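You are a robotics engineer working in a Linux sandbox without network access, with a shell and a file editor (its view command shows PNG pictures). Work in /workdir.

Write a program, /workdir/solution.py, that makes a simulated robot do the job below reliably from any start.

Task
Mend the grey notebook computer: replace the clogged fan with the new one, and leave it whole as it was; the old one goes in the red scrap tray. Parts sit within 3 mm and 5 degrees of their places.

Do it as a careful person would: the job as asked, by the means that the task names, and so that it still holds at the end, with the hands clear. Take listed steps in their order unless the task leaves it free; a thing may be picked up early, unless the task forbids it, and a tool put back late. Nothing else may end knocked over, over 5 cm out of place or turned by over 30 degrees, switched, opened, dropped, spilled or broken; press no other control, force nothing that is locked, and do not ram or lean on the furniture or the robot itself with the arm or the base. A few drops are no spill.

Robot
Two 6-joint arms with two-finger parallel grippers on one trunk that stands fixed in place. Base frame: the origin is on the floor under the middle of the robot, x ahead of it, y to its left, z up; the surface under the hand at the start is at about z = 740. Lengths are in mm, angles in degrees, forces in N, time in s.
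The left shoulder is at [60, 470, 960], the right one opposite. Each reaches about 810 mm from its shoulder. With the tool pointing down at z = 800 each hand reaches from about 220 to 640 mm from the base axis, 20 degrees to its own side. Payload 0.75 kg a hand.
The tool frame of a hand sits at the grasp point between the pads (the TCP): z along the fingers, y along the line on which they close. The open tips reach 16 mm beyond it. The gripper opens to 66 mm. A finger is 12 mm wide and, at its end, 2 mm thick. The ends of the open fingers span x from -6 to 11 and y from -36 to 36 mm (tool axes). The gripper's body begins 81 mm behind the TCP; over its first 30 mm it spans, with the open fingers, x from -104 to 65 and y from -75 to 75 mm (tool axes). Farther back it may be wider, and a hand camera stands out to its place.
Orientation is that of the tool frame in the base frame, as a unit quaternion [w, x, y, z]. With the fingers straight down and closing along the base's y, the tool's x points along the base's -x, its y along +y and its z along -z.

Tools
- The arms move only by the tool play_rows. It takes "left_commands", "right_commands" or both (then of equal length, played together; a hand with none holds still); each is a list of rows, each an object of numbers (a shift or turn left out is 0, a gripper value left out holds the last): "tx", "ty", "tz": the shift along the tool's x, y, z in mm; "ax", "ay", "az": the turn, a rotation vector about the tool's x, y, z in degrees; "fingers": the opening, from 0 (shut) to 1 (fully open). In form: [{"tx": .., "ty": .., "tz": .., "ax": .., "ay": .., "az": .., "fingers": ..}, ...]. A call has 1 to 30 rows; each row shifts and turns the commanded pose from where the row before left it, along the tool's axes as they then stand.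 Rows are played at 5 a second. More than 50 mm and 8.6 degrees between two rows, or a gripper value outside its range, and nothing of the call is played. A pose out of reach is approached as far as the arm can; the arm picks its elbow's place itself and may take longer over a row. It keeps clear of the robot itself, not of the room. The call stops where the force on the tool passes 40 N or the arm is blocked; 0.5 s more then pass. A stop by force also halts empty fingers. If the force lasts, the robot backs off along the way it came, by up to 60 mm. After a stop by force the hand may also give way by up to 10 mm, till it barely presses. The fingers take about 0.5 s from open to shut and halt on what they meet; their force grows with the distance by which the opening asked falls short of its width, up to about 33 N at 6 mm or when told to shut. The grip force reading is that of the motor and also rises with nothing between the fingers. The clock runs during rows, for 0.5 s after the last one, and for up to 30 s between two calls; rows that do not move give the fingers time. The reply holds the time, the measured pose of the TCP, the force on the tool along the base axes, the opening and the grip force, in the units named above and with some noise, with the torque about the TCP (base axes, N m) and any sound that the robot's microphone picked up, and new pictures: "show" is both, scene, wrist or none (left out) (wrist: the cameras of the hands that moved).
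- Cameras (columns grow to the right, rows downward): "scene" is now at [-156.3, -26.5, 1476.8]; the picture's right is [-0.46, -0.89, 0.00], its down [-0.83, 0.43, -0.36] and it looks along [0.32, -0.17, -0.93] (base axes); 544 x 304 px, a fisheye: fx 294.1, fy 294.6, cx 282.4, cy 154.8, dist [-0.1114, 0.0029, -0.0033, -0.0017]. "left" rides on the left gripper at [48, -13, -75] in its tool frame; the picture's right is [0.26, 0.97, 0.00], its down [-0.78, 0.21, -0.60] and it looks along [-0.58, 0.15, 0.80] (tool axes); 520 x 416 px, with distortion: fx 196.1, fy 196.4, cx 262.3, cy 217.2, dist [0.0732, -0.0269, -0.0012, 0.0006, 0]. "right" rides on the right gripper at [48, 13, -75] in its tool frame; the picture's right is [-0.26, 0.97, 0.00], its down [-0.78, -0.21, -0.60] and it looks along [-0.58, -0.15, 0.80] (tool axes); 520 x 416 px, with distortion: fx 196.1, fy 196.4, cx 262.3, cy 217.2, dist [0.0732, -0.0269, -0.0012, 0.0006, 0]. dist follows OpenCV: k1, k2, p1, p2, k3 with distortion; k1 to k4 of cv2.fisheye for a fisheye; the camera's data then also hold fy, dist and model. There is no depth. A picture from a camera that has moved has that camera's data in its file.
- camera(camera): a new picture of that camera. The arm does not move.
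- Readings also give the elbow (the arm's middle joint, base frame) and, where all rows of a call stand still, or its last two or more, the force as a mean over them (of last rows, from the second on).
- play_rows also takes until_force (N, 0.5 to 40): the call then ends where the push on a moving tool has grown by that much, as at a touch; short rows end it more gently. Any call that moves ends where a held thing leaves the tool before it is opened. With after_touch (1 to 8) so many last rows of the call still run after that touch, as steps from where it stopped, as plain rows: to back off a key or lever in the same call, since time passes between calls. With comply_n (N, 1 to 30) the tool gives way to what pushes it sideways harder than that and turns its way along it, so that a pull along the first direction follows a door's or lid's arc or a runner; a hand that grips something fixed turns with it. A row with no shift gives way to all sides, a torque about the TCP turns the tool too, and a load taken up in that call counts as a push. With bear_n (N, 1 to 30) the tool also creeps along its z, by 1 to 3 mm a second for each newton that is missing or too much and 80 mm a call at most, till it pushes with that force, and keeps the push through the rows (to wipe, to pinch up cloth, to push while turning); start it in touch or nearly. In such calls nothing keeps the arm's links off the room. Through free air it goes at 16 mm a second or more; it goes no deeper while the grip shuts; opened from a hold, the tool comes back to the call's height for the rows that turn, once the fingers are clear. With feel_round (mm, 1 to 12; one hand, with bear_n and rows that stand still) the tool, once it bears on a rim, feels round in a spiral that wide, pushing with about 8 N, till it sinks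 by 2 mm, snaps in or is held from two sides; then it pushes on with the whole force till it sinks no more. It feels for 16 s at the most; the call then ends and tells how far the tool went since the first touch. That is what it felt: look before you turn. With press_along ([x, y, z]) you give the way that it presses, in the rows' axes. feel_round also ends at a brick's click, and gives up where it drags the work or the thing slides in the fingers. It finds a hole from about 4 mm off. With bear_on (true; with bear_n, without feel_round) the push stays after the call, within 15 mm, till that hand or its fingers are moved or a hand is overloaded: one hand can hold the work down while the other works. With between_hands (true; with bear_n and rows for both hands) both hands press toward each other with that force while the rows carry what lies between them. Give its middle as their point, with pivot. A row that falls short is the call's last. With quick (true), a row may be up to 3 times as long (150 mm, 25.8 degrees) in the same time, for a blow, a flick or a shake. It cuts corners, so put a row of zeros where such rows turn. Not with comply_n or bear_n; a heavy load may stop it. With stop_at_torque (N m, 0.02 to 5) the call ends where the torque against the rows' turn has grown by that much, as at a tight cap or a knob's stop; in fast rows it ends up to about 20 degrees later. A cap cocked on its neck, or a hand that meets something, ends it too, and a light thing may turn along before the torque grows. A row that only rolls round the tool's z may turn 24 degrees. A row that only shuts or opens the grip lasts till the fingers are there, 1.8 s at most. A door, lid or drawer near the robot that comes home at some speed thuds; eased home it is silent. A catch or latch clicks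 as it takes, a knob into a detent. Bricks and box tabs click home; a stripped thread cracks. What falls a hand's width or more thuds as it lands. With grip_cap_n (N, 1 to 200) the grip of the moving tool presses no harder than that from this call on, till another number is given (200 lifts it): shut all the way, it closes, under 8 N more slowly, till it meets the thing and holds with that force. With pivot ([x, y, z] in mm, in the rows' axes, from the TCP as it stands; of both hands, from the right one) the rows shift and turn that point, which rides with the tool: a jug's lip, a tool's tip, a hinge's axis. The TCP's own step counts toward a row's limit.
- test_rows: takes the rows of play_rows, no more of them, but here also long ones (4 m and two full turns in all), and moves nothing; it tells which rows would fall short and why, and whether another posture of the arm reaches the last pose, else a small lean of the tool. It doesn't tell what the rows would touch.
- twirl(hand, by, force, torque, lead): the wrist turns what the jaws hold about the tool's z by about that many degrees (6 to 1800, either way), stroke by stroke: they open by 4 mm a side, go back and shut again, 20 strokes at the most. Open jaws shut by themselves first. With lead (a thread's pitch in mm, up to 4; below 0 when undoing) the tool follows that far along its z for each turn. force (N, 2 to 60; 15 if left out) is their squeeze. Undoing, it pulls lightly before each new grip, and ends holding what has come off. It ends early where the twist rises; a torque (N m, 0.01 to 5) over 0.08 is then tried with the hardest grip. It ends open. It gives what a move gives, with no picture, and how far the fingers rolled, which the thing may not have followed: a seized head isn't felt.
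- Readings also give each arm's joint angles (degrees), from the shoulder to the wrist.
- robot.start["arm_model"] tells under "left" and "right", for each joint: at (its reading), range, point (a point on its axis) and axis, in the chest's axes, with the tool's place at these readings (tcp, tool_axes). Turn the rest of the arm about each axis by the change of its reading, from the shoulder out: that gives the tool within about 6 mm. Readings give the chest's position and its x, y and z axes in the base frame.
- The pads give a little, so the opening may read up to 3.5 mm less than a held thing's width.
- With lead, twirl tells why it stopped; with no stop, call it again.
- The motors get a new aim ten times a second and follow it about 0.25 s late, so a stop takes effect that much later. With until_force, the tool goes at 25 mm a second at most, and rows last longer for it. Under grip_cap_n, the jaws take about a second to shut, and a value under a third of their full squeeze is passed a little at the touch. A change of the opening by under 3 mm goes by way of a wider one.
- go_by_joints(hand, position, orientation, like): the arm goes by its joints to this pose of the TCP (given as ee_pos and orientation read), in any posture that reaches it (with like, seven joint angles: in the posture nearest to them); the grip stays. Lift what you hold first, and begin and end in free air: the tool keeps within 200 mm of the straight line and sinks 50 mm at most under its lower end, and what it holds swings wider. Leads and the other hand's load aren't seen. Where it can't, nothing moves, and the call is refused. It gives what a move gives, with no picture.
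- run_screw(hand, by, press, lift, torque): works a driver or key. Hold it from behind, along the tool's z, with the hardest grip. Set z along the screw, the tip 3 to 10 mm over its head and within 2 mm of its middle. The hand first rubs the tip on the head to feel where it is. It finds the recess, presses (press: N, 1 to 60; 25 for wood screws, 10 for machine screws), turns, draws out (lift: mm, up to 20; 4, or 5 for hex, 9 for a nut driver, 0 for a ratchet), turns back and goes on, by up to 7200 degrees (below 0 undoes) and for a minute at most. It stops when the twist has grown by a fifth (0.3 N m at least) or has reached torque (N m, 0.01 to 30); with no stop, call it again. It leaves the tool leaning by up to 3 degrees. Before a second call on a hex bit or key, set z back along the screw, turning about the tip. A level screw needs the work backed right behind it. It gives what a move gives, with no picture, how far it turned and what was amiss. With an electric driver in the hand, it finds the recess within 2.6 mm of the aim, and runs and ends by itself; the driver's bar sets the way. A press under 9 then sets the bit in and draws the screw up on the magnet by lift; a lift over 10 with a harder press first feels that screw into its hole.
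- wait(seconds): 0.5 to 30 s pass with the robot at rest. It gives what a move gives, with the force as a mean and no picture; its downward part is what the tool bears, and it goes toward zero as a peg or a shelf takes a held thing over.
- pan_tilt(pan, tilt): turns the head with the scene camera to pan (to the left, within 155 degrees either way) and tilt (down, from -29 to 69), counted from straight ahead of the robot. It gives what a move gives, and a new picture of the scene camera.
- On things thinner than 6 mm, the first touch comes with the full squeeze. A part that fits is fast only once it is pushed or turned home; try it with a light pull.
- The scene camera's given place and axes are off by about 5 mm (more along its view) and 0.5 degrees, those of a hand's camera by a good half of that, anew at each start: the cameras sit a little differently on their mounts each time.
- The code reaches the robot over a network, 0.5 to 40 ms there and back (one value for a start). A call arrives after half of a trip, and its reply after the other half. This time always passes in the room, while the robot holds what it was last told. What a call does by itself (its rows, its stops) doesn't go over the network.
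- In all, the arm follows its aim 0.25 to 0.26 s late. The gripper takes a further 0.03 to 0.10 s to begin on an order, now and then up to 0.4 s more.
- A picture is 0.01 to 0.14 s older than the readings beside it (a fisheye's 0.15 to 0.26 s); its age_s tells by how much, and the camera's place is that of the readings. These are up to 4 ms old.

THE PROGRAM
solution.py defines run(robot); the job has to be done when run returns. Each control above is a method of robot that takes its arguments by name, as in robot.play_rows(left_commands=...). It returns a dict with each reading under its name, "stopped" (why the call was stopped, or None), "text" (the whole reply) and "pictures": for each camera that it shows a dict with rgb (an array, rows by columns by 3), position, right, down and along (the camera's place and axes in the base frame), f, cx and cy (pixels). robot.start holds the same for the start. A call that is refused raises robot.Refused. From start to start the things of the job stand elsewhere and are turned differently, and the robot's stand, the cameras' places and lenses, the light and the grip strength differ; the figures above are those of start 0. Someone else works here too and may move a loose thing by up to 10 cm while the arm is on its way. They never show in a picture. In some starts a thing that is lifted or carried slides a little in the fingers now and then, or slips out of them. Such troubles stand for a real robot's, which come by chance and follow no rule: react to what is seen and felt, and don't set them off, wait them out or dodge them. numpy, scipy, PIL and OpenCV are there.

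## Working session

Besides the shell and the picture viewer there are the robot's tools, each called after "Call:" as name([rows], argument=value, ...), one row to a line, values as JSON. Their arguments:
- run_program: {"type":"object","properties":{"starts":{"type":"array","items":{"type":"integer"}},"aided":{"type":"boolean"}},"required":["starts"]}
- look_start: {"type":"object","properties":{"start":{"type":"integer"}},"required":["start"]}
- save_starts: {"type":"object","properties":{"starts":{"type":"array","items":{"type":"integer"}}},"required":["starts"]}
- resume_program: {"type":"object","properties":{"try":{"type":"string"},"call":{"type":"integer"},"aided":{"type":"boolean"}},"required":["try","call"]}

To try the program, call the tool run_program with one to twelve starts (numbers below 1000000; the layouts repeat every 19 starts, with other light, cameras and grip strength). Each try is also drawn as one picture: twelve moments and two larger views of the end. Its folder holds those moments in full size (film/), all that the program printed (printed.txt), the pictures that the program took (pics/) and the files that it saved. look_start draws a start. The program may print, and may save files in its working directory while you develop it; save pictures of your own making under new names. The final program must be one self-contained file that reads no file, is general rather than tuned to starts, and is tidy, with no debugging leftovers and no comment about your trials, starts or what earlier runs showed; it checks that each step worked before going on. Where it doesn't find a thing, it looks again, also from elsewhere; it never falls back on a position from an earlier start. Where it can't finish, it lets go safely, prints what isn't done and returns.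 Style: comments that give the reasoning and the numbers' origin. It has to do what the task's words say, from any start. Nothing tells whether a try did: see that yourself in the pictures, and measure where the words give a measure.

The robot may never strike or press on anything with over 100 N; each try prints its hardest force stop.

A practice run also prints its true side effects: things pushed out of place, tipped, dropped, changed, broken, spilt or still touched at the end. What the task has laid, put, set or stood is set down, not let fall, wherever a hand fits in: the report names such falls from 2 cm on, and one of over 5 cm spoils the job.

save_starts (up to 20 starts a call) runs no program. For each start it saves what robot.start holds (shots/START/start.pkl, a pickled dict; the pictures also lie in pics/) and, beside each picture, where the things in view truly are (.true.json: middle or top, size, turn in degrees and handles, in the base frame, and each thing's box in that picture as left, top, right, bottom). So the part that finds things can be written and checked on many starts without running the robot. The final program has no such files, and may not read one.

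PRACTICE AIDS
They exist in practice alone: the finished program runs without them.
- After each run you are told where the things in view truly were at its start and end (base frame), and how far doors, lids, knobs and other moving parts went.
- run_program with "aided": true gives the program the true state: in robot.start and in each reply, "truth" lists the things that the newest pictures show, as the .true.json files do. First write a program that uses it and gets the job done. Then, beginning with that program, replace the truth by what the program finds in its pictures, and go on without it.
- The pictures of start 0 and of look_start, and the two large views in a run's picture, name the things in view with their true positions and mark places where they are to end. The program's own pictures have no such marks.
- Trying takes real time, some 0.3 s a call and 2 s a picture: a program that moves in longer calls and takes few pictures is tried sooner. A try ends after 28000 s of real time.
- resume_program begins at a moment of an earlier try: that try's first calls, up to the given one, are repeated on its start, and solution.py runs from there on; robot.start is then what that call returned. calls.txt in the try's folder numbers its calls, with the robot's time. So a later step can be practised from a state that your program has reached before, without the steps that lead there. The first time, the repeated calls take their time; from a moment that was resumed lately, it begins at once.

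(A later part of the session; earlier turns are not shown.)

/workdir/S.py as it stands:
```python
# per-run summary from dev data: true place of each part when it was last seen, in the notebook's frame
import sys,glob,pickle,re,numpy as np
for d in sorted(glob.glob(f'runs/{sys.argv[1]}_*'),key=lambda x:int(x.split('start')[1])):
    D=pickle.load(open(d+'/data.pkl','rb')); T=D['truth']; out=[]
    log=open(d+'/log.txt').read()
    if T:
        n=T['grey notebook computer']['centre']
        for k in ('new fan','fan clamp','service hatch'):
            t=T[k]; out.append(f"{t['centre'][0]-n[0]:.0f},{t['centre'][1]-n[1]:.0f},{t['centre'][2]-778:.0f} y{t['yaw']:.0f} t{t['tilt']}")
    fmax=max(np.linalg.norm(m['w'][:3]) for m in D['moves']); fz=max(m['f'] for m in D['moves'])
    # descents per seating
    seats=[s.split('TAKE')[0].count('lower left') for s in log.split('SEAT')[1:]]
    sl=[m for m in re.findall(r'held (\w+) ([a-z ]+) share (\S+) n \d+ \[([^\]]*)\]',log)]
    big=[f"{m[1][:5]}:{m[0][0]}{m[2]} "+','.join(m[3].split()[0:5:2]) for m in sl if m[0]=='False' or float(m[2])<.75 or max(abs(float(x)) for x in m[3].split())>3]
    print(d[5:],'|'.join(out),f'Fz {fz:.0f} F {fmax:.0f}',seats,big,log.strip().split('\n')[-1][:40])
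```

Call:
run_program(starts=[25,33,34,35,36,37,38,39,40,41,42,43], aided=true)

```text
start 25: the program ran to its end; ended at 384 s after 259 calls; force stops 0; side effects: none; picture: runs/018_start25/film.png
truly, at the start (base frame, mm): new fan middle [257.0, -189.0, 745.0], turned 36.0 degrees; service hatch middle [375.0, 0.0, 782.0], turned -90.0 degrees; red scrap tray top [410.0, -350.0, 744.0], turned -90.0 degrees; grey notebook computer middle [340.0, 75.0, 764.0], turned -90.0 degrees; red scrap tray middle [410.0, -350.0, 754.0], turned -90.0 degrees; leaflet middle [613.0, 46.0, 873.0], turned -80.0 degrees
truly, at the end (base frame, mm): service hatch middle [375.0, 0.0, 782.0], turned -90.0 degrees; clogged fan middle [412.0, -349.0, 749.0], turned -90.0 degrees; red scrap tray top [410.0, -350.0, 744.0], turned -90.0 degrees; red scrap tray middle [410.0, -350.0, 754.0], turned -90.0 degrees; blue test mainboard middle [430.0, -830.0, 765.0], turned -90.0 degrees; grey notebook computer middle [340.0, 75.0, 764.0], turned -90.0 degrees
80s 27 pop | 124s 60 pop | 322s 219 snap | 369s 253 snap

start 33: the program ran to its end; ended at 422 s after 295 calls; force stops 0; side effects: none; picture: runs/018_start33/film.png
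truly, at the start (base frame, mm): new fan middle [303.0, -75.0, 745.0], turned 14.0 degrees; service hatch middle [375.0, 100.0, 782.0], turned -90.0 degrees; red scrap tray top [410.0, -250.0, 744.0], turned -90.0 degrees; red scrap tray middle [410.0, -250.0, 754.0], turned -90.0 degrees; grey notebook computer middle [340.0, 175.0, 764.0], turned -90.0 degrees; leaflet middle [660.0, 26.0, 873.0], turned -109.0 degrees
truly, at the end (base frame, mm): service hatch middle [375.0, 100.0, 782.0], turned -90.0 degrees; clogged fan middle [411.0, -250.0, 749.0], turned -90.0 degrees; red scrap tray top [410.0, -250.0, 744.0], turned -90.0 degrees; red scrap tray middle [410.0, -250.0, 754.0], turned -90.0 degrees; blue test mainboard middle [430.0, -730.0, 765.0], turned -90.0 degrees; grey notebook computer middle [340.0, 175.0, 764.0], turned -90.0 degrees
82s 27 pop | 122s 57 pop | 362s 257 snap | 407s 288 snap

start 34: the program ran to its end; ended at 447 s after 295 calls; force stops 0; side effects: none; picture: runs/018_start34/film.png
truly, at the start (base frame, mm): new fan middle [514.0, -136.0, 745.0], turned 58.0 degrees; service hatch middle [475.0, 50.0, 782.0], turned -90.0 degrees; red scrap tray top [510.0, -300.0, 744.0], turned -90.0 degrees; grey notebook computer middle [440.0, 125.0, 764.0], turned -90.0 degrees; red scrap tray middle [510.0, -300.0, 754.0], turned -90.0 degrees; leaflet middle [721.0, 166.0, 873.0], turned -87.0 degrees
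truly, at the end (base frame, mm): service hatch middle [475.0, 50.0, 782.0], turned -90.0 degrees; clogged fan middle [512.0, -300.0, 749.0], turned -90.0 degrees; red scrap tray top [510.0, -300.0, 744.0], turned -90.0 degrees; red scrap tray middle [510.0, -300.0, 754.0], turned -90.0 degrees; grey notebook computer middle [440.0, 125.0, 764.0], turned -90.0 degrees; blue test mainboard middle [530.0, -780.0, 765.0], turned -90.0 degrees
80s 26 pop | 120s 56 pop | 390s 256 snap | 434s 290 snap

start 35: the program ran to its end; ended at 501 s after 335 calls; force stops 0; side effects: none; picture: runs/018_start35/film.png
truly, at the start (base frame, mm): new fan middle [532.0, -18.0, 745.0], turned 78.0 degrees; service hatch middle [425.0, 150.0, 782.0], turned -90.0 degrees; red scrap tray top [460.0, -200.0, 744.0], turned -90.0 degrees; red scrap tray middle [460.0, -200.0, 754.0], turned -90.0 degrees; grey notebook computer middle [390.0, 225.0, 764.0], turned -90.0 degrees
truly, at the end (base frame, mm): service hatch middle [425.0, 150.0, 782.0], turned -90.0 degrees; clogged fan middle [461.0, -201.0, 749.0], turned -90.0 degrees; red scrap tray top [460.0, -200.0, 744.0], turned -90.0 degrees; grey notebook computer middle [390.0, 225.0, 764.0], turned -90.0 degrees; blue test mainboard middle [480.0, -680.0, 765.0], turned -90.0 degrees; red scrap tray middle [460.0, -200.0, 754.0], turned -90.0 degrees
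80s 26 pop | 119s 55 pop | 244s Again: the new fan is not where it was | 388s Again: the fan clamp has slid too far in the fingers | 439s 297 snap | 485s 329 snap

start 36: the program ran to its end; ended at 547 s after 378 calls; force stops 0; side effects: none; picture: runs/018_start36/film.png
truly, at the start (base frame, mm): new fan middle [472.0, -82.0, 745.0], turned 147.0 degrees; service hatch middle [425.0, 100.0, 782.0], turned -90.0 degrees; red scrap tray top [460.0, -250.0, 744.0], turned -90.0 degrees; grey notebook computer middle [390.0, 175.0, 764.0], turned -90.0 degrees; red scrap tray middle [460.0, -250.0, 754.0], turned -90.0 degrees; leaflet middle [722.0, 177.0, 873.0], turned -103.0 degrees
truly, at the end (base frame, mm): service hatch middle [425.0, 100.0, 782.0], turned -90.0 degrees; clogged fan middle [464.0, -248.0, 749.0], turned -90.0 degrees; red scrap tray top [460.0, -250.0, 744.0], turned -90.0 degrees; red scrap tray middle [460.0, -250.0, 754.0], turned -90.0 degrees; blue test mainboard middle [480.0, -730.0, 765.0], turned -90.0 degrees; grey notebook computer middle [390.0, 175.0, 764.0], turned -90.0 degrees
82s 28 pop | 122s 58 pop | 257s STOP 158 stopped in row 3 (right hand): the held thing left the tool; the commanded pose i | 258s Again: the new fan slipped from the fingers | 482s 337 snap | 531s 371 snap

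start 37: the program ran to its end; ended at 482 s after 331 calls; force stops 0; side effects: none; picture: runs/018_start37/film.png
truly, at the start (base frame, mm): new fan middle [517.0, -105.0, 745.0], turned -93.0 degrees; service hatch middle [475.0, 100.0, 782.0], turned -90.0 degrees; red scrap tray top [510.0, -250.0, 744.0], turned -90.0 degrees; grey notebook computer middle [440.0, 175.0, 764.0], turned -90.0 degrees; leaflet middle [755.0, 105.0, 873.0], turned -102.0 degrees; red scrap tray middle [510.0, -250.0, 754.0], turned -90.0 degrees
truly, at the end (base frame, mm): service hatch middle [475.0, 100.0, 782.0], turned -90.0 degrees; clogged fan middle [511.0, -252.0, 749.0], turned -90.0 degrees; red scrap tray top [510.0, -250.0, 744.0], turned -90.0 degrees; red scrap tray middle [510.0, -250.0, 754.0], turned -90.0 degrees; grey notebook computer middle [440.0, 175.0, 764.0], turned -90.0 degrees; blue test mainboard middle [530.0, -730.0, 765.0], turned -90.0 degrees
80s 25 pop | 121s 56 pop | 369s 252 snap | 372s 253 pop | 373s Again: the fan clamp does not sit fast in its place | 400s 274 snap | 401s 275 pop | 416s 290 snap | 467s 325 snap

start 38: the program ran to its end; ended at 439 s after 293 calls; force stops 0; side effects: none; picture: runs/018_start38/film.png
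truly, at the start (base frame, mm): new fan middle [321.0, -67.0, 745.0], turned 34.0 degrees; service hatch middle [375.0, 100.0, 782.0], turned -90.0 degrees; red scrap tray top [410.0, -250.0, 744.0], turned -90.0 degrees; grey notebook computer middle [340.0, 175.0, 764.0], turned -90.0 degrees; red scrap tray middle [410.0, -250.0, 754.0], turned -90.0 degrees; leaflet middle [657.0, 106.0, 873.0], turned -75.0 degrees
truly, at the end (base frame, mm): service hatch middle [375.0, 100.0, 782.0], turned -90.0 degrees; clogged fan middle [412.0, -249.0, 749.0], turned -90.0 degrees; red scrap tray top [410.0, -250.0, 744.0], turned -90.0 degrees; red scrap tray middle [410.0, -250.0, 754.0], turned -90.0 degrees; blue test mainboard middle [430.0, -730.0, 765.0], turned -90.0 degrees; grey notebook computer middle [340.0, 175.0, 764.0], turned -90.0 degrees
80s 26 pop | 122s 57 pop | 373s 253 snap | 422s 287 snap

start 39: the program ran to its end; ended at 484 s after 340 calls; force stops 0; side effects: none; picture: runs/018_start39/film.png
truly, at the start (base frame, mm): new fan middle [305.0, -166.0, 745.0], turned 157.0 degrees; service hatch middle [375.0, 50.0, 782.0], turned -90.0 degrees; red scrap tray top [410.0, -300.0, 744.0], turned -90.0 degrees; grey notebook computer middle [340.0, 125.0, 764.0], turned -90.0 degrees; red scrap tray middle [410.0, -300.0, 754.0], turned -90.0 degrees; leaflet middle [647.0, -54.0, 873.0], turned -75.0 degrees
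truly, at the end (base frame, mm): service hatch middle [375.0, 50.0, 782.0], turned -90.0 degrees; clogged fan middle [411.0, -301.0, 749.0], turned -91.0 degrees; red scrap tray top [410.0, -300.0, 744.0], turned -90.0 degrees; red scrap tray middle [410.0, -300.0, 754.0], turned -90.0 degrees; blue test mainboard middle [430.0, -780.0, 765.0], turned -90.0 degrees; grey notebook computer middle [340.0, 125.0, 764.0], turned -90.0 degrees
84s 28 pop | 126s 59 pop | 367s 256 snap | 368s 257 pop | 381s 271 snap | 384s 272 pop | 386s Again: the fan clamp does not sit fast in its place | 423s 303 snap | 468s 334 snap

start 40: the program ran to its end; ended at 411 s after 292 calls; force stops 0; side effects: none; picture: runs/018_start40/film.png
truly, at the start (base frame, mm): new fan middle [322.0, 45.0, 745.0], turned -168.0 degrees; service hatch middle [375.0, 200.0, 782.0], turned -90.0 degrees; red scrap tray top [410.0, -150.0, 744.0], turned -90.0 degrees; grey notebook computer middle [340.0, 275.0, 764.0], turned -90.0 degrees; red scrap tray middle [410.0, -150.0, 754.0], turned -90.0 degrees; leaflet middle [653.0, 164.0, 873.0], turned -79.0 degrees
truly, at the end (base frame, mm): service hatch middle [375.0, 200.0, 782.0], turned -90.0 degrees; clogged fan middle [412.0, -149.0, 749.0], turned -90.0 degrees; red scrap tray top [410.0, -150.0, 744.0], turned -90.0 degrees; grey notebook computer middle [340.0, 275.0, 764.0], turned -90.0 degrees; blue test mainboard middle [430.0, -630.0, 765.0], turned -90.0 degrees; red scrap tray middle [410.0, -150.0, 754.0], turned -90.0 degrees; leaflet middle [653.0, 164.0, 873.0], turned -79.0 degrees
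82s 27 pop | 123s 59 pop | 302s Again: the fan clamp has slid too far in the fingers | 351s 254 snap | 397s 287 snap

start 41: the program ran to its end; ended at 372 s after 249 calls; force stops 0; side effects: none; picture: runs/018_start41/film.png
truly, at the start (base frame, mm): new fan middle [274.0, -18.0, 745.0], turned 155.0 degrees; service hatch middle [375.0, 150.0, 782.0], turned -90.0 degrees; red scrap tray top [410.0, -200.0, 744.0], turned -90.0 degrees; grey notebook computer middle [340.0, 225.0, 764.0], turned -90.0 degrees; red scrap tray middle [410.0, -200.0, 754.0], turned -90.0 degrees; leaflet middle [686.0, 244.0, 873.0], turned -98.0 degrees
truly, at the end (base frame, mm): service hatch middle [375.0, 150.0, 782.0], turned -90.0 degrees; clogged fan middle [413.0, -198.0, 749.0], turned -90.0 degrees; red scrap tray top [410.0, -200.0, 744.0], turned -90.0 degrees; blue test mainboard middle [430.0, -680.0, 765.0], turned -90.0 degrees; grey notebook computer middle [340.0, 225.0, 764.0], turned -90.0 degrees; red scrap tray middle [410.0, -200.0, 754.0], turned -90.0 degrees; leaflet middle [686.0, 244.0, 873.0], turned -98.0 degrees
81s 27 pop | 121s 57 pop | 309s 209 snap | 356s 243 snap

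start 42: the program ran to its end; ended at 481 s after 308 calls; force stops 0; side effects: none; picture: runs/018_start42/film.png
truly, at the start (base frame, mm): new fan middle [370.0, -79.0, 745.0], turned 122.0 degrees; service hatch middle [375.0, 100.0, 782.0], turned -90.0 degrees; red scrap tray top [410.0, -250.0, 744.0], turned -90.0 degrees; grey notebook computer middle [340.0, 175.0, 764.0], turned -90.0 degrees; red scrap tray middle [410.0, -250.0, 754.0], turned -90.0 degrees; leaflet middle [682.0, 209.0, 873.0], turned -95.0 degrees
truly, at the end (base frame, mm): service hatch middle [375.0, 100.0, 782.0], turned -90.0 degrees; clogged fan middle [411.0, -250.0, 749.0], turned -90.0 degrees; red scrap tray top [410.0, -250.0, 744.0], turned -90.0 degrees; red scrap tray middle [410.0, -250.0, 754.0], turned -90.0 degrees; blue test mainboard middle [430.0, -730.0, 765.0], turned -90.0 degrees; grey notebook computer middle [340.0, 175.0, 764.0], turned -90.0 degrees; leaflet middle [682.0, 209.0, 873.0], turned -95.0 degrees
81s 27 pop | 121s 58 pop | 253s Again: the new fan is not where it was | 418s 269 snap | 465s 301 snap

start 43: the program ran to its end; ended at 445 s after 294 calls; force stops 0; side effects: none; picture: runs/018_start43/film.png
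truly, at the start (base frame, mm): new fan middle [238.0, -133.0, 745.0], turned -149.0 degrees; service hatch middle [375.0, 100.0, 782.0], turned -90.0 degrees; red scrap tray top [410.0, -250.0, 744.0], turned -90.0 degrees; red scrap tray middle [410.0, -250.0, 754.0], turned -90.0 degrees; grey notebook computer middle [340.0, 175.0, 764.0], turned -90.0 degrees; leaflet middle [677.0, 58.0, 873.0], turned -86.0 degrees
truly, at the end (base frame, mm): service hatch middle [375.0, 100.0, 782.0], turned -90.0 degrees; clogged fan middle [410.0, -250.0, 749.0], turned -90.0 degrees; red scrap tray top [410.0, -250.0, 744.0], turned -90.0 degrees; red scrap tray middle [410.0, -250.0, 754.0], turned -90.0 degrees; blue test mainboard middle [430.0, -730.0, 765.0], turned -90.0 degrees; grey notebook computer middle [340.0, 175.0, 764.0], turned -90.0 degrees
83s 28 pop | 126s 60 pop | 384s 255 snap | 431s 288 snap
```

```bash
cd /workdir; python S.py 018
```

```text
018_start25 43,-75,-20 y-90 t0|27,-75,-9 y-90 t0|35,-75,4 y-90 t0 Fz 12 F 14 [1, 1, 1] ['new f:T0.95 -1.1,3.6,2.'] Done.
018_start33 44,-75,-20 y-90 t0|27,-75,-9 y-90 t0|35,-75,4 y-90 t0 Fz 24 F 25 [1, 2, 1] ['fan c:T0.95 1.6,-3.4,-0.3'] Done.
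018_start34 43,-75,-20 y-90 t0|27,-75,-9 y-90 t0|35,-75,4 y-90 t0 Fz 14 F 19 [1, 1, 1] [] Done.
018_start35 43,-76,-20 y-90 t0|27,-75,-9 y-90 t0|35,-75,4 y-90 t0 Fz 13 F 15 [1, 1, 1, 1] ['fan c:T0.95 0.9,-4.4,-0.1', 'fan c:T0.97 1.9,-3.5,0.2'] Done.
018_start36 43,-75,-20 y-90 t0|27,-75,-9 y-90 t0|35,-75,4 y-90 t0 Fz 14 F 18 [5, 1, 1] ['new f:T0.95 0.5,5.7,2.', 'new f:T0.96 0.4,-0.7,8.7', 'new f:T0.98 -0.1,0.1,5.7'] Done.
018_start37 43,-75,-20 y-90 t0|27,-75,-9 y-90 t0|35,-75,4 y-90 t0 Fz 17 F 20 [1, 1, 1, 1] ['fan c:T1.00 1.3,-3.3,0.3'] Done.
018_start38 43,-76,-20 y-91 t0|27,-75,-9 y-90 t0|35,-75,4 y-90 t0 Fz 17 F 17 [1, 1, 1] ['clogg:T0.95 -0.3,5.6,3.9', 'new f:T0.95 -0.,5.9,1.4'] Done.
018_start39 43,-76,-20 y-90 t0|27,-75,-9 y-90 t0|35,-75,4 y-90 t0 Fz 24 F 25 [1, 2, 1, 1] ['fan c:T1.00 -1.,-3.2,0.1'] Done.
018_start40 43,-75,-20 y-90 t0|27,-75,-9 y-90 t0|35,-75,4 y-90 t0 Fz 18 F 18 [1, 1, 1, 1] ['fan c:T0.95 -0.6,-3.7,0.7'] Done.
018_start41 43,-75,-20 y-90 t0|27,-75,-9 y-90 t0|35,-75,4 y-90 t0 Fz 12 F 13 [1, 1, 1] ['new f:T0.94 0.5,4.7,3.', 'servi:T1.00 0.5,5.5,0.4'] Done.
018_start42 42,-75,-20 y-90 t0|27,-75,-9 y-91 t0|35,-75,4 y-90 t0 Fz 11 F 13 [1, 1, 1] ['fan c:T1.00 0.7,-3.3,-0.5'] Done.
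018_start43 43,-75,-20 y-90 t0|27,-75,-9 y-90 t0|35,-75,4 y-90 t0 Fz 12 F 13 [1, 1, 1] [] Done.
```

```bash
cd /workdir; ls; wc -l src/*; cat mk.sh
```

```text
G_nb.pkl
L.sh
S.py
ba.py
base.py
dv.py
dv2.py
fing.pkl
fing.py
hv.py
mk.sh
mont.py
nb.py
obs_fan.pkl
old
pics
plot.py
runs
shots
shp.py
solution.py
src
start0
t1.py
t10.py
t11.py
t12.py
t13.py
t14.py
t15.py
t16.py
t2.py
t3.py
t4.py
t5.py
t6.py
t7.py
t8.py
t9.py
tabl.py
   63 src/a_geom.py
  276 src/b_vision.py
   33 src/c_kin.py
  153 src/d_things.py
  201 src/e_arm.py
  567 src/f_job.py
   87 src/z_dev.py
 1380 total
#!/bin/sh
cd /workdir
if [ "$1" = final ]; then cat src/[0a-f]_*.py > solution.py; else cat src/[0a-fyz]_*.py > solution.py; fi
python -c "import solution" && wc -l solution.py; rm -rf __pycache__
```

```bash
cd /workdir; cat src/f_job.py
```

```text
# ------------------------------------------------------------------ the job

TRAVEL = 835.0  # for empty fingers: 45 mm over the highest thing on the bench
CARRY = 798.0   # for a carried part's base: 11 mm over the notebook's tall foot
TRIES = 8
BENCH = grid(np.arange(150, 850, 5), np.arange(-550, 850, 5), [TABLE]).reshape(140, -1, 3)  # a map's cells


def apart(a, b):
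    """How far two poses lie apart, seen from above."""
    return length(a[:2, 3] - b[:2, 3])


def level(pose, height):
    return flat(pose[0, 3], pose[1, 3], height, yaw_of(pose))


class Job:
    def __init__(self, robot):
        self.robot = robot
        self.left, self.right = self.arms = Arm(robot, 'left'), Arm(robot, 'right')
        self.notebook, self.notebook_shape = None, notebook_shape()
        self.notebook_lost = False
        self.scene, self.scene_error = None, np.eye(4)  # the newest overview, and how its camera is off
        self.mat = None  # which cells of BENCH it shows bare
        across = (0, 0, 90), (0, 0, -90)
        self.hatch = Part('service hatch', hatch_shape(), (106, 134, 13), 180, width=12, opening=34,
                          tip_height=4.5, holds=across, seat=BAY @ shift(z=-3), lead=3,
                          rim=Shape().box(-53, 53, -67, 67, 3, 1, plane=GREEN, drop=3))
        self.clamp = Part('fan clamp', clamp_shape(), (12, 78, 10), 180, width=10, opening=32,
                          tip_height=2.5, holds=across, seat=shift(27, -75, -14), lead=6)
        self.old_fan, self.new_fan = Fan('clogged fan', dusty=True), Fan('new fan', dusty=False)
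        self.tray = Thing('scrap tray', Shape().box(-61, 61, -71, 71, 28, -1, plane=RED, every=5, drop=28),
                          (122, 142, 28), 180)
        self.parts = self.hatch, self.clamp, self.old_fan, self.new_fan
        self.things = *self.parts, self.tray

    # -------------------------------------------------------------- seeing

    def fit_mount(self, arm, picture):
        """Find how the camera really sits on the hand, from the fingers that it sees."""
        view = View(picture)
        fit = search(view, finger_shape(arm.width), lambda d: inv(step(d) @ MOUNTS[arm.side]),
                     (3, 3, 4, 0.3, 0.3, 0.3), view.free, grid(span(9, 3), span(6, 2), span(9, 3), *[[0]] * 3))
        arm.mount = step(fit.values) @ MOUNTS[arm.side]
        return fit.share > 0.85

    def picture(self, camera):
        return self.robot.camera(camera=camera)['pictures'][camera]

    def look(self, arm, spread=0.5):
        """Take a hand's picture. The notebook in it shows where the hand truly is; view.sure tells
        whether it did. spread is by how many degrees the joints' offsets may have changed."""
        view = View(self.picture(arm.side))
        view.free = view.cover(inv(arm.mount), finger_solids(arm.width), 2)
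        free = view.cover(inv(arm.pose @ arm.mount), [apply(thing.pose, thing.corners)
                                                      for thing in self.things if thing.pose is not None])

        def pose_of(d):
            return inv(tool_pose(arm.sign, arm.q + arm.offsets + d) @ arm.mount) @ self.notebook

        fit = refine(view, self.notebook_shape, pose_of, [spread] * 6, free)
        if fit.count >= 40 and (fit.share < 0.8 or spread > 1):
            trials = np.random.default_rng(0).normal(size=(3000, 6)) * [0.6, 0.3, 0.3, 1, 0.8, 1] * spread
            fit = search(view, self.notebook_shape, pose_of, [spread] * 6, free, trials)
        view.sure = fit.count >= 40 and fit.share > 0.65
        if view.sure:
            arm.offsets = arm.offsets + fit.values
        elif fit.count >= 80 and fit.share < 0.45:
            self.notebook_lost = True
            raise Trouble('the notebook is not where it was')
        view.pose = arm.pose @ arm.mount
        return view

    def overview(self):
        """Take the scene camera's picture, with both arms out of its way."""
        for arm in self.arms:
            self.park(arm)
        self.scene = View(self.picture('scene'))
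        self.scene.pose = self.scene.pose @ self.scene_error
        at = self.scene.pixels(apply(inv(self.scene.pose), BENCH))
        green = sample(self.scene.planes[GREEN], at) / (sample(self.scene.level, at) + 1)
        # The green mat is most of the bench. The robot's stand hides it up to about x = 250.
        self.mat = (green > np.percentile(green, 75) / 2) | (BENCH[..., 0] < 255)

    def best_fit(self, view, shape, poses, spread, looks_right=lambda view, pose: True):
        """The best fit that starts from one of these poses, and the pose that it ends at."""
        best = Fit(None, 0, 0.0), None
        for pose in poses:
            fit = refine(view, shape, lambda d: inv(view.pose) @ pose @ step(d), spread, view.free,
                         reaches=(6, 4, 3, 2, 2))
            if fit.merit > best[0].merit and looks_right(view, pose @ step(fit.values)):
                best = fit, pose @ step(fit.values)
        return best

    def find_notebook(self):
        """Find the notebook in the overview; what lies in or on it has gone with it."""
        shape = self.notebook_shape
        if self.notebook is None or apart(self.hatch.pose, self.notebook @ BAY) < 5:
            shape = shape.plus(self.hatch.shape, self.hatch.seat)
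        for pan in (0, 25, -25):
            self.robot.pan_tilt(pan=pan, tilt=52)
            self.robot.wait(seconds=2)  # for the head to come to rest
            self.overview()
            poses = scan(self.scene, shape, self.scene.free, (400, 50 + 8 * pan, TOP), 300, 3)
            fit, pose = self.best_fit(self.scene, shape, poses, (5, 5, 0.01, 0.01, 0.01, 5))
            if fit.share > 0.4:  # no more is asked, since this camera does not resolve the slots
                break
        else:
            raise Trouble('the notebook is not in sight')
        for part in self.parts:
            if part.pose is not None and TABLE + 8 < part.pose[2, 3] < TOP + 8:
                part.pose = level(pose, TOP) @ inv(self.notebook) @ part.pose
        self.notebook, self.notebook_lost = level(pose, TOP), False

    def survey(self):
        """Find the things, and how far the cameras and each arm's joints are off their readings."""
        for arm in self.arms:
            known = self.fit_mount(arm, self.robot.start['pictures'][arm.side])
            if arm.aim is None:
                arm.jump(self.rest(arm))
            for yaw in (0, 40, -40):
                if not known:
                    self.go_over(arm, self.rest(arm) @ turn(z=yaw))
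                    known = self.fit_mount(arm, self.picture(arm.side))
        self.find_notebook()
        first = self.notebook
        self.hatch.pose = first @ self.hatch.seat
        seen = []
        for arm, x, y, yaw in ((self.right, -50, -190, 90), (self.right, -40, -130, 20),
                               (self.left, -40, 100, 0), (self.left, -20, -60, 70)):
            self.go_over(arm, arm.within_reach(first @ flat(x, y, 110, yaw) @ DOWN))
            if self.look(arm, spread=2).sure:
                seen.append((arm, arm.q, inv(arm.pose) @ first))
        if {arm for arm, _, _ in seen} != set(self.arms):
            raise Trouble('a hand camera does not find the notebook')

        # The scene camera's error has gone into the offsets, where it would mislead the arms far
        # from the notebook. So share it out: the shoulders and elbows read truer than the wrists.
        def misses(x):
            offsets = dict(zip(self.arms, (x[:6], x[6:12])))
            notebook = first @ flat(x[12], x[13], 0, x[14])
            return np.r_[x / ([1, 0.4, 0.5, 2, 1.5, 2.5] * 2 + [8, 8, 0.7]), np.ravel([
                six_of(inv(notebook) @ tool_pose(arm.sign, q + offsets[arm]) @ pose) / [2, 2, 2, 0.4, 0.4, 0.4]
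                for arm, q, pose in seen])]

        x = least_squares(misses, np.zeros(15)).x
        self.left.offsets, self.right.offsets = x[:6], x[6:12]
        self.notebook = first @ flat(x[12], x[13], 0, x[14])
        for part in (self.hatch, self.clamp, self.old_fan):
            part.pose = self.notebook @ part.seat
        view = self.scene
        fit = search(view, self.notebook_shape, lambda d: inv(view.pose @ step(d)) @ self.notebook,
                     (6, 6, 9, 0.6, 0.6, 0.6), view.free, grid(span(16, 4), span(16, 4), *[[0]] * 4))
        view.pose, self.scene_error = view.pose @ step(fit.values), self.scene_error @ step(fit.values)
        self.seek(self.new_fan)
        self.seek(self.tray)

    def see(self, view, thing, radius):
        """Find a thing in a hand's picture, within radius of where it was. It may lie askew."""
        poses = [thing.pose, *scan(view, thing.sought, view.free, thing.pose[:3, 3], radius, 6)]
        spread = 5, 5, 5, 3, 3, 10
        fit, pose = self.best_fit(view, thing.shape, poses, spread, thing.looks_right)
        if thing.alike == 360 and 0 < fit.share < 0.87:  # a fan's hub and intake fit at any turn
            poses = [pose @ turn(z=yaw) for yaw in range(0, 360, 10)]
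            fit, pose = self.best_fit(view, thing.shape, poses, spread, thing.looks_right)
        if fit.share < 0.55 or fit.count < 0.3 * len(thing.shape.table):
            return False
        # Hatch and clamp look the same either way round, but are to go back as they were.
        thing.pose = pose @ turn(z=thing.alike * round(yaw_of(inv(pose) @ thing.pose) / thing.alike))
        thing.lost, thing.not_at = False, []
        return True

    def sight(self, view, thing, middle, radius, share):
        """Pick a thing out from afar, on the bench or on or in the notebook."""
        poses = [pose for height in (TABLE, TOP - 25, TOP)
                 for pose in scan(view, thing.sought, view.free, (*middle, height), radius, 8)
                 if all(apart(pose, other) > 30 for other in thing.not_at)
                 and abs(self.ground(pose[:3, 3]) - height) < 7]
        fit, pose = self.best_fit(view, thing.sought, poses, (5, 5, 2, 2, 2, 10), thing.looks_right)
        if fit.share < share or fit.count < 0.6 * len(thing.sought.table):
            return False
        thing.pose = pose
        return True

    def seek(self, thing):
        """Look for a thing all over the bench: in the newest overview, then with the hands' cameras."""
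        if self.sight(self.scene, thing, (400, 50), 480, 0.55 + 0.1 * len(thing.not_at)):
            return
        for x, y in ((300, -130), (300, 130), (300, -330), (300, 330), (430, -130), (430, 130), (300, 530)):
            arm = self.left if y > 0 else self.right
            self.go_over(arm, arm.within_reach(shift(x, y, 930) @ DOWN))
            if self.sight(self.look(arm), thing, (x - 20, y), 180, 0.7):
                return
        raise Trouble(f'the {thing.name} is not in sight')

    def find(self, thing):
        """See a thing from close by, with the nearer hand; if it has gone, seek it."""
        for _ in range(4):
            x, y, _ = thing.pose[:3, 3]
            z = self.ground([x, y, 0])
            thing.pose = level(thing.pose, min(z + 11, thing.pose[2, 3]))
            arm = self.left if y > (-40 if z > TABLE else 30) else self.right
            for height, radius in ((90, 60), (170, 130)):
                self.go_over(arm, arm.within_reach(shift(max(x, 265), y, z + height) @ DOWN))
                if self.see(self.look(arm), thing, radius):
                    return
            thing.not_at.append(thing.pose)
            self.overview()
            self.seek(thing)
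        raise Trouble(f'the {thing.name} is not in sight')

    def see_held(self, arm, view):
        """Measure how the part sits in the hand. The pads keep it midway between them and square
        to them, but it can slide along them and swing about the line on which they close."""
        part, held = arm.part, arm.held

        def held_at(d):
            return shift(*TIP) @ step(d) @ shift(*-TIP) @ held

        fit = search(view, part.shape, lambda d: inv(arm.mount) @ held_at(d), (5, 1, 4, 1, 5, 1.5), view.free,
                     grid(span(24, 2), [0], span(6, 2), [0], span(24, 4), [0]))
        if fit.share < 0.55:
            return False
        arm.held = held_at(fit.values)
        part.pose = arm.pose @ arm.held
        return True

    # -------------------------------------------------------------- choosing places and grips

    def ground(self, points, without=None):
        """The height of what lies under these points; with a part given, other loose things count."""
        points = np.asarray(points, float)

        def inside(pose, x, y):
            return (np.abs(apply(inv(pose), points)[..., :2]) < (x, y)).all(-1)

        height = np.where(inside(self.notebook, 122, 175), TOP, TABLE)
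        height = np.where(inside(self.notebook @ BAY, 48, 62), TOP - 25, height)
        if without:
            wall = inside(self.tray.pose, 62, 72) & ~inside(self.tray.pose, 54, 64)
            height = np.where(wall, TABLE + 28, height)
            for x, y, half in ((27, -42, (3, 3)), (27, -108, (3, 3)), (80, -75, (7, 62))):  # pins, heat sink
                height = np.maximum(height, inside(self.notebook @ shift(x, y), *half) * (TOP - 8))
            for part in self.parts:
                if part is not without and part.pose[2, 3] < without.pose[2, 3] + 5:
                    top = part.pose[2, 3] + part.size[2]
                    height = np.maximum(height, inside(part.pose, *part.size[:2] / 2) * top)
        return height

    def cramped(self, part, pose):
        """How deep the open hand, at this pose and up to 3 mm beside it, would reach into things."""
        end, middle = np.split(finger_solids(part.opening + 6)[0], 2)
        edges = np.linspace(end, middle, 12)
        finger = np.linspace(edges[:, :2], edges[:, 2:], 6).reshape(-1, 3)
        points = apply(pose, np.vstack([finger, finger * [1, -1, 1], HAND_BODY]))
        return max(0.0, np.max(self.ground(points, part) - points[:, 2]))

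    def clutter(self):
        """A map of how far each cell lies within something that is none of the job's things, such
        as the leaflet or the wall. One overview does not tell their heights."""
        known = self.ground(BENCH) > TABLE
        for thing in self.things:
            known |= np.linalg.norm(BENCH - thing.pose[:3, 3], axis=-1) < length(thing.size) / 2
        # From the head, the notebook's 38 mm of height hide about as much of the mat behind it.
        return 5 * distance_transform_edt(~self.mat & (5 * distance_transform_edt(~known) > 45))

    def grips(self, arm, part, start, goal, awkward=False):
        """The grips by which this arm can take the part from start to goal, with their costs.
        Awkward ones are off its middle, lean far or come skew, so that it turns as they shut."""
        holds, leans, skews = part.holds, (0, 10, -10, 20, -20, 30, -30, 40, -40), (0, 12, -12)
        if not awkward:
            holds, leans, skews = [hold for hold in holds if not any(hold[:2])], leans[:7], skews[:1]
        if part.alike == 360 and any(apart(pose, self.notebook @ part.seat) < 8 and pose[2, 3] < TOP - 15
                                     for pose in (start, goal)):
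            # In its seat a fan has the heat sink at its outlet and the pins close beside the
            # fingers, and the camera must see its ears.
            holds, leans, skews = holds[:1], leans[:3], skews[:1]
        clutter = self.clutter()
        found = []
        for (x, y, yaw), lean, skew in product(holds, leans, skews):
            grip = part.grip(x, y, yaw + skew, lean)
            cost = (abs(lean) + abs(skew) + np.hypot(x, y)) / 10 + 0.5 * (yaw != holds[0][2])
            cost += sum(abs(grip[:3, 1] @ bad[:3, 1]) > 0.7 for bad in part.bad_grips)
            for pose in (start @ grip, goal @ grip):
                cost += arm.strain(pose)
                if cost == np.inf:
                    break
                cells = (apply(pose, HAND_BODY) - BENCH[0, 0])[:, 1::-1] / 5
                cost += 3 * self.cramped(part, pose) + sample(clutter, cells).max() / 10
            else:
                found.append((cost, grip))
        return sorted(found, key=lambda option: option[0])

    def choose_grip(self, arm, part, goal, awkward=False):
        """The best grip that the robot allows, or None. A cost of 7 is a hand that leans 30
        degrees at the end of its reach, or whose fingers may just touch something."""
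        for cost, grip in self.grips(arm, part, part.pose, goal, awkward)[:10]:
            if cost < (30 if awkward else 7):
                self.park(self.other(arm))
                if arm.allowed(part.pose @ grip) and arm.allowed(goal @ grip):
                    return grip
        return None

    def room(self, part):
        """A map of how far each cell of the bench is from anything but this part."""
        free = self.mat | (np.linalg.norm(BENCH - part.pose[:3, 3], axis=-1) < length(part.size) / 2 + 10)
        return 5 * distance_transform_edt(free & (self.ground(BENCH, part) == TABLE))

    def parking(self, part):
        """Where to lay a part that goes back later: beyond the notebook's left end, the clamp
        alongside it and the hatch farther out. At x = 350 the hand still stands upright so near
        its shoulder, and keeps well clear of the back of the bench."""
        y, yaw = (345, 0) if part is self.hatch else (225, 90)
        wish = [350, apply(self.notebook, [0, y, 0])[1], TABLE]
        footprint = np.abs(apply(turn(z=yaw), part.size)[:2]) // 10 * 2 + 1
        room = cv2.erode(self.room(part), np.ones(footprint.astype(int), np.uint8))
        cost = np.linalg.norm(BENCH - wish, axis=-1) + 10 * np.maximum(0, 30 - room)
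        return flat(*BENCH.reshape(-1, 3)[np.argmin(cost + 1e4 * (BENCH[..., 0] < 350))], yaw)

    def places(self, part):
        """Where a part can lie for a moment: on the bench, or on the battery beside the bay."""
        self.overview()
        # The open fingers reach 51 mm from the middle at the height of the notebook's edge.
        return [*BENCH[(self.room(part) > max(58, length(part.size) / 2)) & (BENCH[..., 0] >= 265)],
                *apply(self.notebook, grid([-60], np.arange(-125, 0, 5), [0]))]

    def relay(self, part, taker, goal):
        """An arm, its grip and a place at which it can lay the part down for taker to bring to goal.
        Both arms reach only a narrow strip along y = 0, which the notebook may cover."""
        places = self.places(part)
        shoulders = SHOULDER[:2] * [[1, 1], [1, -1]]
        places.sort(key=lambda p: max(545, np.linalg.norm(p[:2] - shoulders, axis=1).max())
                    + abs(p[0] - 290) / 10 + abs(p[1]) / 20 + (p[2] - TABLE) / 4)
        spaced = []
        for place in places:
            if len(spaced) < 4 and all(length(place - other) > 20 for other in spaced):
                spaced.append(place)
        for awkward in (False, True):
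            options = []
            for (rank, place), yaw in product(enumerate(spaced), (0, 30, -30, 60, -60, 90, -90)):
                pose = flat(*place, yaw_of(self.notebook) + yaw)
                onward = self.grips(taker, part, pose, goal)
                for arm in self.arms:
                    there = self.grips(arm, part, part.pose, pose, awkward) if onward else []
                    if there:
                        cost = there[0][0] + onward[0][0] + rank / 4 + abs(yaw) / 90
                        options.append((cost, arm, pose, onward[0][1]))
            for _, arm, pose, onward in sorted(options, key=lambda option: option[0])[:8]:
                grip = self.choose_grip(arm, part, pose, awkward) if taker.allowed(pose @ onward) else None
                if grip is not None:
                    return arm, grip, pose
        raise Trouble(f'no hand can take the {part.name} where it lies')

    # -------------------------------------------------------------- handling

    def other(self, arm):
        return self.right if arm is self.left else self.left

    def rest(self, arm):
        return shift(360, 470 * arm.sign, 960) @ DOWN

    def park(self, arm):
        if arm.part:
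            self.carry(arm, flat(*self.rest(arm)[:3, 3], yaw_of(arm.part.pose)))
        elif apart(arm.pose, self.rest(arm)) > 30:
            arm.rise(TRAVEL)
            arm.steer(self.rest(arm), pace=40)

    def go_over(self, arm, pose, opening=66):
        """Bring an empty hand to a pose from above, with the other arm out of the way."""
        self.park(self.other(arm))
        if apart(arm.pose, pose) > 25 or abs(yaw_of(inv(arm.pose) @ pose)) > 15:
            arm.rise(TRAVEL)
            up = max(0, TRAVEL - apply(pose, TIP)[2])
            arm.steer(arm.within_reach(shift(z=up) @ pose), pace=40, opening=opening)
        if length(arm.pose[:3, 3] - pose[:3, 3]) > 10 or abs(arm.width - opening) > 3:
            arm.steer(pose, opening=opening)

    def take(self, arm, part, grip):
        """Grip the part and lift it off its pins or out of its catches."""
        for height, radius in ((60, 40), (20, 12)):
            before = part.pose
            self.go_over(arm, shift(z=height) @ before @ grip, part.opening)
            if not self.see(self.look(arm), part, radius):
                raise Trouble(f'the {part.name} is not where it was')
            if apart(before, part.pose) > radius or abs(yaw_of(inv(before) @ part.pose)) > 15:
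                raise Trouble(f'the {part.name} has moved')
        # A tilt of a few degrees is the fit's own error.
        pose = part.pose if tilt_of(part.pose) > 6 else level(part.pose, part.pose[2, 3])
        part.bad_grips.append(grip)  # until it has held
        arm.move(shift(z=12) @ pose @ grip, within=1.5)
        arm.latched = False
        arm.lower(pose @ grip, stride=3.5)
        high = arm.pose[2, 3] - (pose @ grip)[2, 3]
        if high > 3:
            raise Trouble(f'the fingers met something over the {part.name}')
        arm.fingers(0)
        if abs(arm.width + 1 - part.width) > 3:  # the pads give by about 1 mm
            arm.fingers(part.opening)
            raise Trouble(f'the grip on the {part.name} failed')
        skew = (yaw_of(grip) + 45) % 90 - 45  # the pads have turned the part square to them
        arm.part, arm.held, part.bad_grips = part, inv(flat(0, 0, high, -skew) @ grip), []
        arm.rise(apply(arm.pose, TIP)[2] + part.lead + 6, pace=5)

    def carry(self, arm, goal, height=CARRY):
        """Carry the held part low over the bench until it is above goal."""
        if arm.part.pose[2, 3] < CARRY - 4:
            arm.move(arm.within_reach(level(arm.part.pose, CARRY) @ inv(arm.held)))
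        arm.steer(level(goal, height) @ inv(arm.held))

    def let_go(self, arm):
        part, arm.part = arm.part, None
        arm.relax()
        arm.fingers(part.opening)
        arm.rise(apply(arm.pose, TIP)[2] + part.size[2] + 12, pace=8)

    def set_down(self, arm, goal):
        """Feel the held part down onto a level place, let go, and see that it lies there."""
        part = arm.part
        arm.move(shift(z=12) @ goal @ inv(arm.held))
        arm.lower(goal @ inv(arm.held), depth=15)
        if part.pose[2, 3] > goal[2, 3] + 8:  # twice the arm's error, and less than any part is high
            raise Trouble(f'something lies where the {part.name} is to go')
        self.let_go(arm)
        if not self.see(self.look(arm), part, 20) or apart(part.pose, goal) > 20 or tilt_of(part.pose) > 8:
            raise Trouble(f'the {part.name} does not lie where it was put')

    def lay(self, arm, goal):
        self.carry(arm, goal)
        self.see_held(arm, self.look(arm))
        self.set_down(arm, goal)

    def lay_aside(self, arm):
        """Free the hand at the nearest level place."""
        part, was = arm.part, arm.part.pose
        for place in sorted(self.places(part), key=lambda place: length(place[:2] - was[:2, 3]))[::4]:
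            goal = flat(*place, yaw_of(was))
            if arm.strain(goal @ inv(arm.held)) < 1 and arm.allowed(goal @ inv(arm.held)):
                return self.lay(arm, goal)
        raise Trouble(f'there is no room for the {part.name}')

    def lay_in_tray(self, arm):
        self.carry(arm, self.tray_floor(), TABLE + 46)  # 18 mm over its rim
        view = self.look(arm)
        self.see_held(arm, view)
        view.free = view.cover(inv(arm.mount) @ arm.held, [arm.part.corners])
        if not self.see(view, self.tray, 130):
            self.tray.lost = True
            raise Trouble('the tray is not where it was')
        self.carry(arm, self.tray_floor(), TABLE + 46)
        self.set_down(arm, self.tray_floor())

    def tray_floor(self):
        return flat(*self.tray.pose[:2, 3], TABLE + 4, yaw_of(self.notebook))

    def seat(self, arm):
        """Lower the held part into its place in the notebook, and press a catch home."""
        part = arm.part
        goal = self.notebook @ part.seat
        catch = part is not self.new_fan
        self.carry(arm, goal)
        self.see_held(arm, self.look(arm))
        # Pins and rim leave 1 mm of play all round, so further tries are spaced by about that.
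        for x, y in ((0, 0), (0, 0), (1.2, 0), (-1.2, 0), (0, 1.2), (0, -1.2)):
            arm.move(shift(z=part.lead + 9) @ goal @ inv(arm.held))
            seen = self.see_held(arm, self.look(arm))
            end = shift(x, y) @ goal @ inv(arm.held)
            if not seen or self.cramped(part, end) > 2:
                raise Trouble(f'the {part.name} has slid too far in the fingers')
            arm.move(shift(z=part.lead + 5) @ end, within=0.7)
            arm.lower(end, depth=6, push=7, stride=1.5, guided=part.lead - 1)
            for _ in range(8):  # the catches take at 4 to 19 N
                if catch and not arm.latched and arm.force < 24 and part.pose[2, 3] < goal[2, 3] + 2.5:
                    arm.press(4)
            if arm.latched if catch else part.pose[2, 3] < goal[2, 3] + 2.5:
                break
            arm.relax()
        else:
            raise Trouble(f'the {part.name} does not go into its place')
        self.let_go(arm)
        seen = self.see(self.look(arm), part, 12)
        miss = six_of(inv(goal) @ part.pose)
        if not seen or length(miss[:2]) > 2.5 or abs(miss[2]) > 3 or abs(miss[5]) > 4 or catch > arm.latched:
            raise Trouble(f'the {part.name} does not sit fast in its place')

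    # -------------------------------------------------------------- the steps

    def fetch(self, part, arm, goal):
        """Have this arm take the part so that it can bring it to goal. Where it cannot, one of
        the arms first moves the part to a place where it can."""
        grip = self.choose_grip(arm, part, goal)
        if grip is None:
            helper, grip, place = self.relay(part, arm, goal)
            self.take(helper, part, grip)
            self.lay(helper, place)
            return self.fetch(part, arm, goal)
        self.take(arm, part, grip)

    def take_off(self, part):
        place = self.parking(part)
        self.fetch(part, self.left, place)
        self.lay(self.left, place)

    def scrap(self, part):
        x, y, z = np.abs(six_of(inv(self.tray.pose) @ part.pose)[:3])
        if x < 35 and y < 45 and z < 20 and self.choose_grip(self.right, part, self.tray_floor()) is None:
            return  # it lies in the tray already, too near a wall for the fingers
        self.fetch(part, self.right, self.tray_floor())
        self.lay_in_tray(self.right)

    def put_in(self, part):
        self.fetch(part, self.left, self.notebook @ part.seat)
        self.seat(self.left)

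    def recover(self):
        """After a trouble: empty the hands, and find again whatever is no longer where it was."""
        if self.notebook_lost:
            self.find_notebook()
        for arm in self.arms:
            if arm.part:
                self.lay_aside(arm)
        for thing in self.things:
            if thing.lost:
                self.find(thing)

    def attempt(self, action, *parts):
        for _ in range(TRIES):
            try:
                self.recover()
                action(*parts)
                return True
            except (Trouble, self.robot.Refused) as trouble:
                print('Again:', trouble)
                for part in parts:
                    part.lost = True
        return False

    def withdraw(self):
        """Set down whatever is still held, right where the hand is, and take the hands away."""
        for arm in self.arms:
            if arm.part:
                arm.lower(arm.pose, depth=90)
                self.let_go(arm)
            self.park(arm)


def run(robot):
    job = Job(robot)
    steps = [('find the things', job.survey),
             ('take off the hatch', job.take_off, job.hatch),
             ('take off the fan clamp', job.take_off, job.clamp),
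             ('put the clogged fan in the tray', job.scrap, job.old_fan),
             ('fit the new fan', job.put_in, job.new_fan),
             ('refit the fan clamp', job.put_in, job.clamp),
             ('refit the hatch', job.put_in, job.hatch)]
    while steps and job.attempt(*steps[0][1:]):
        del steps[0]
    for _ in range(3):
        try:
            job.withdraw()
            break
        except (Trouble, robot.Refused) as trouble:
            print('Again:', trouble)
    print('Not done: ' + '; '.join(step[0] for step in steps) if steps else 'Done.')
```

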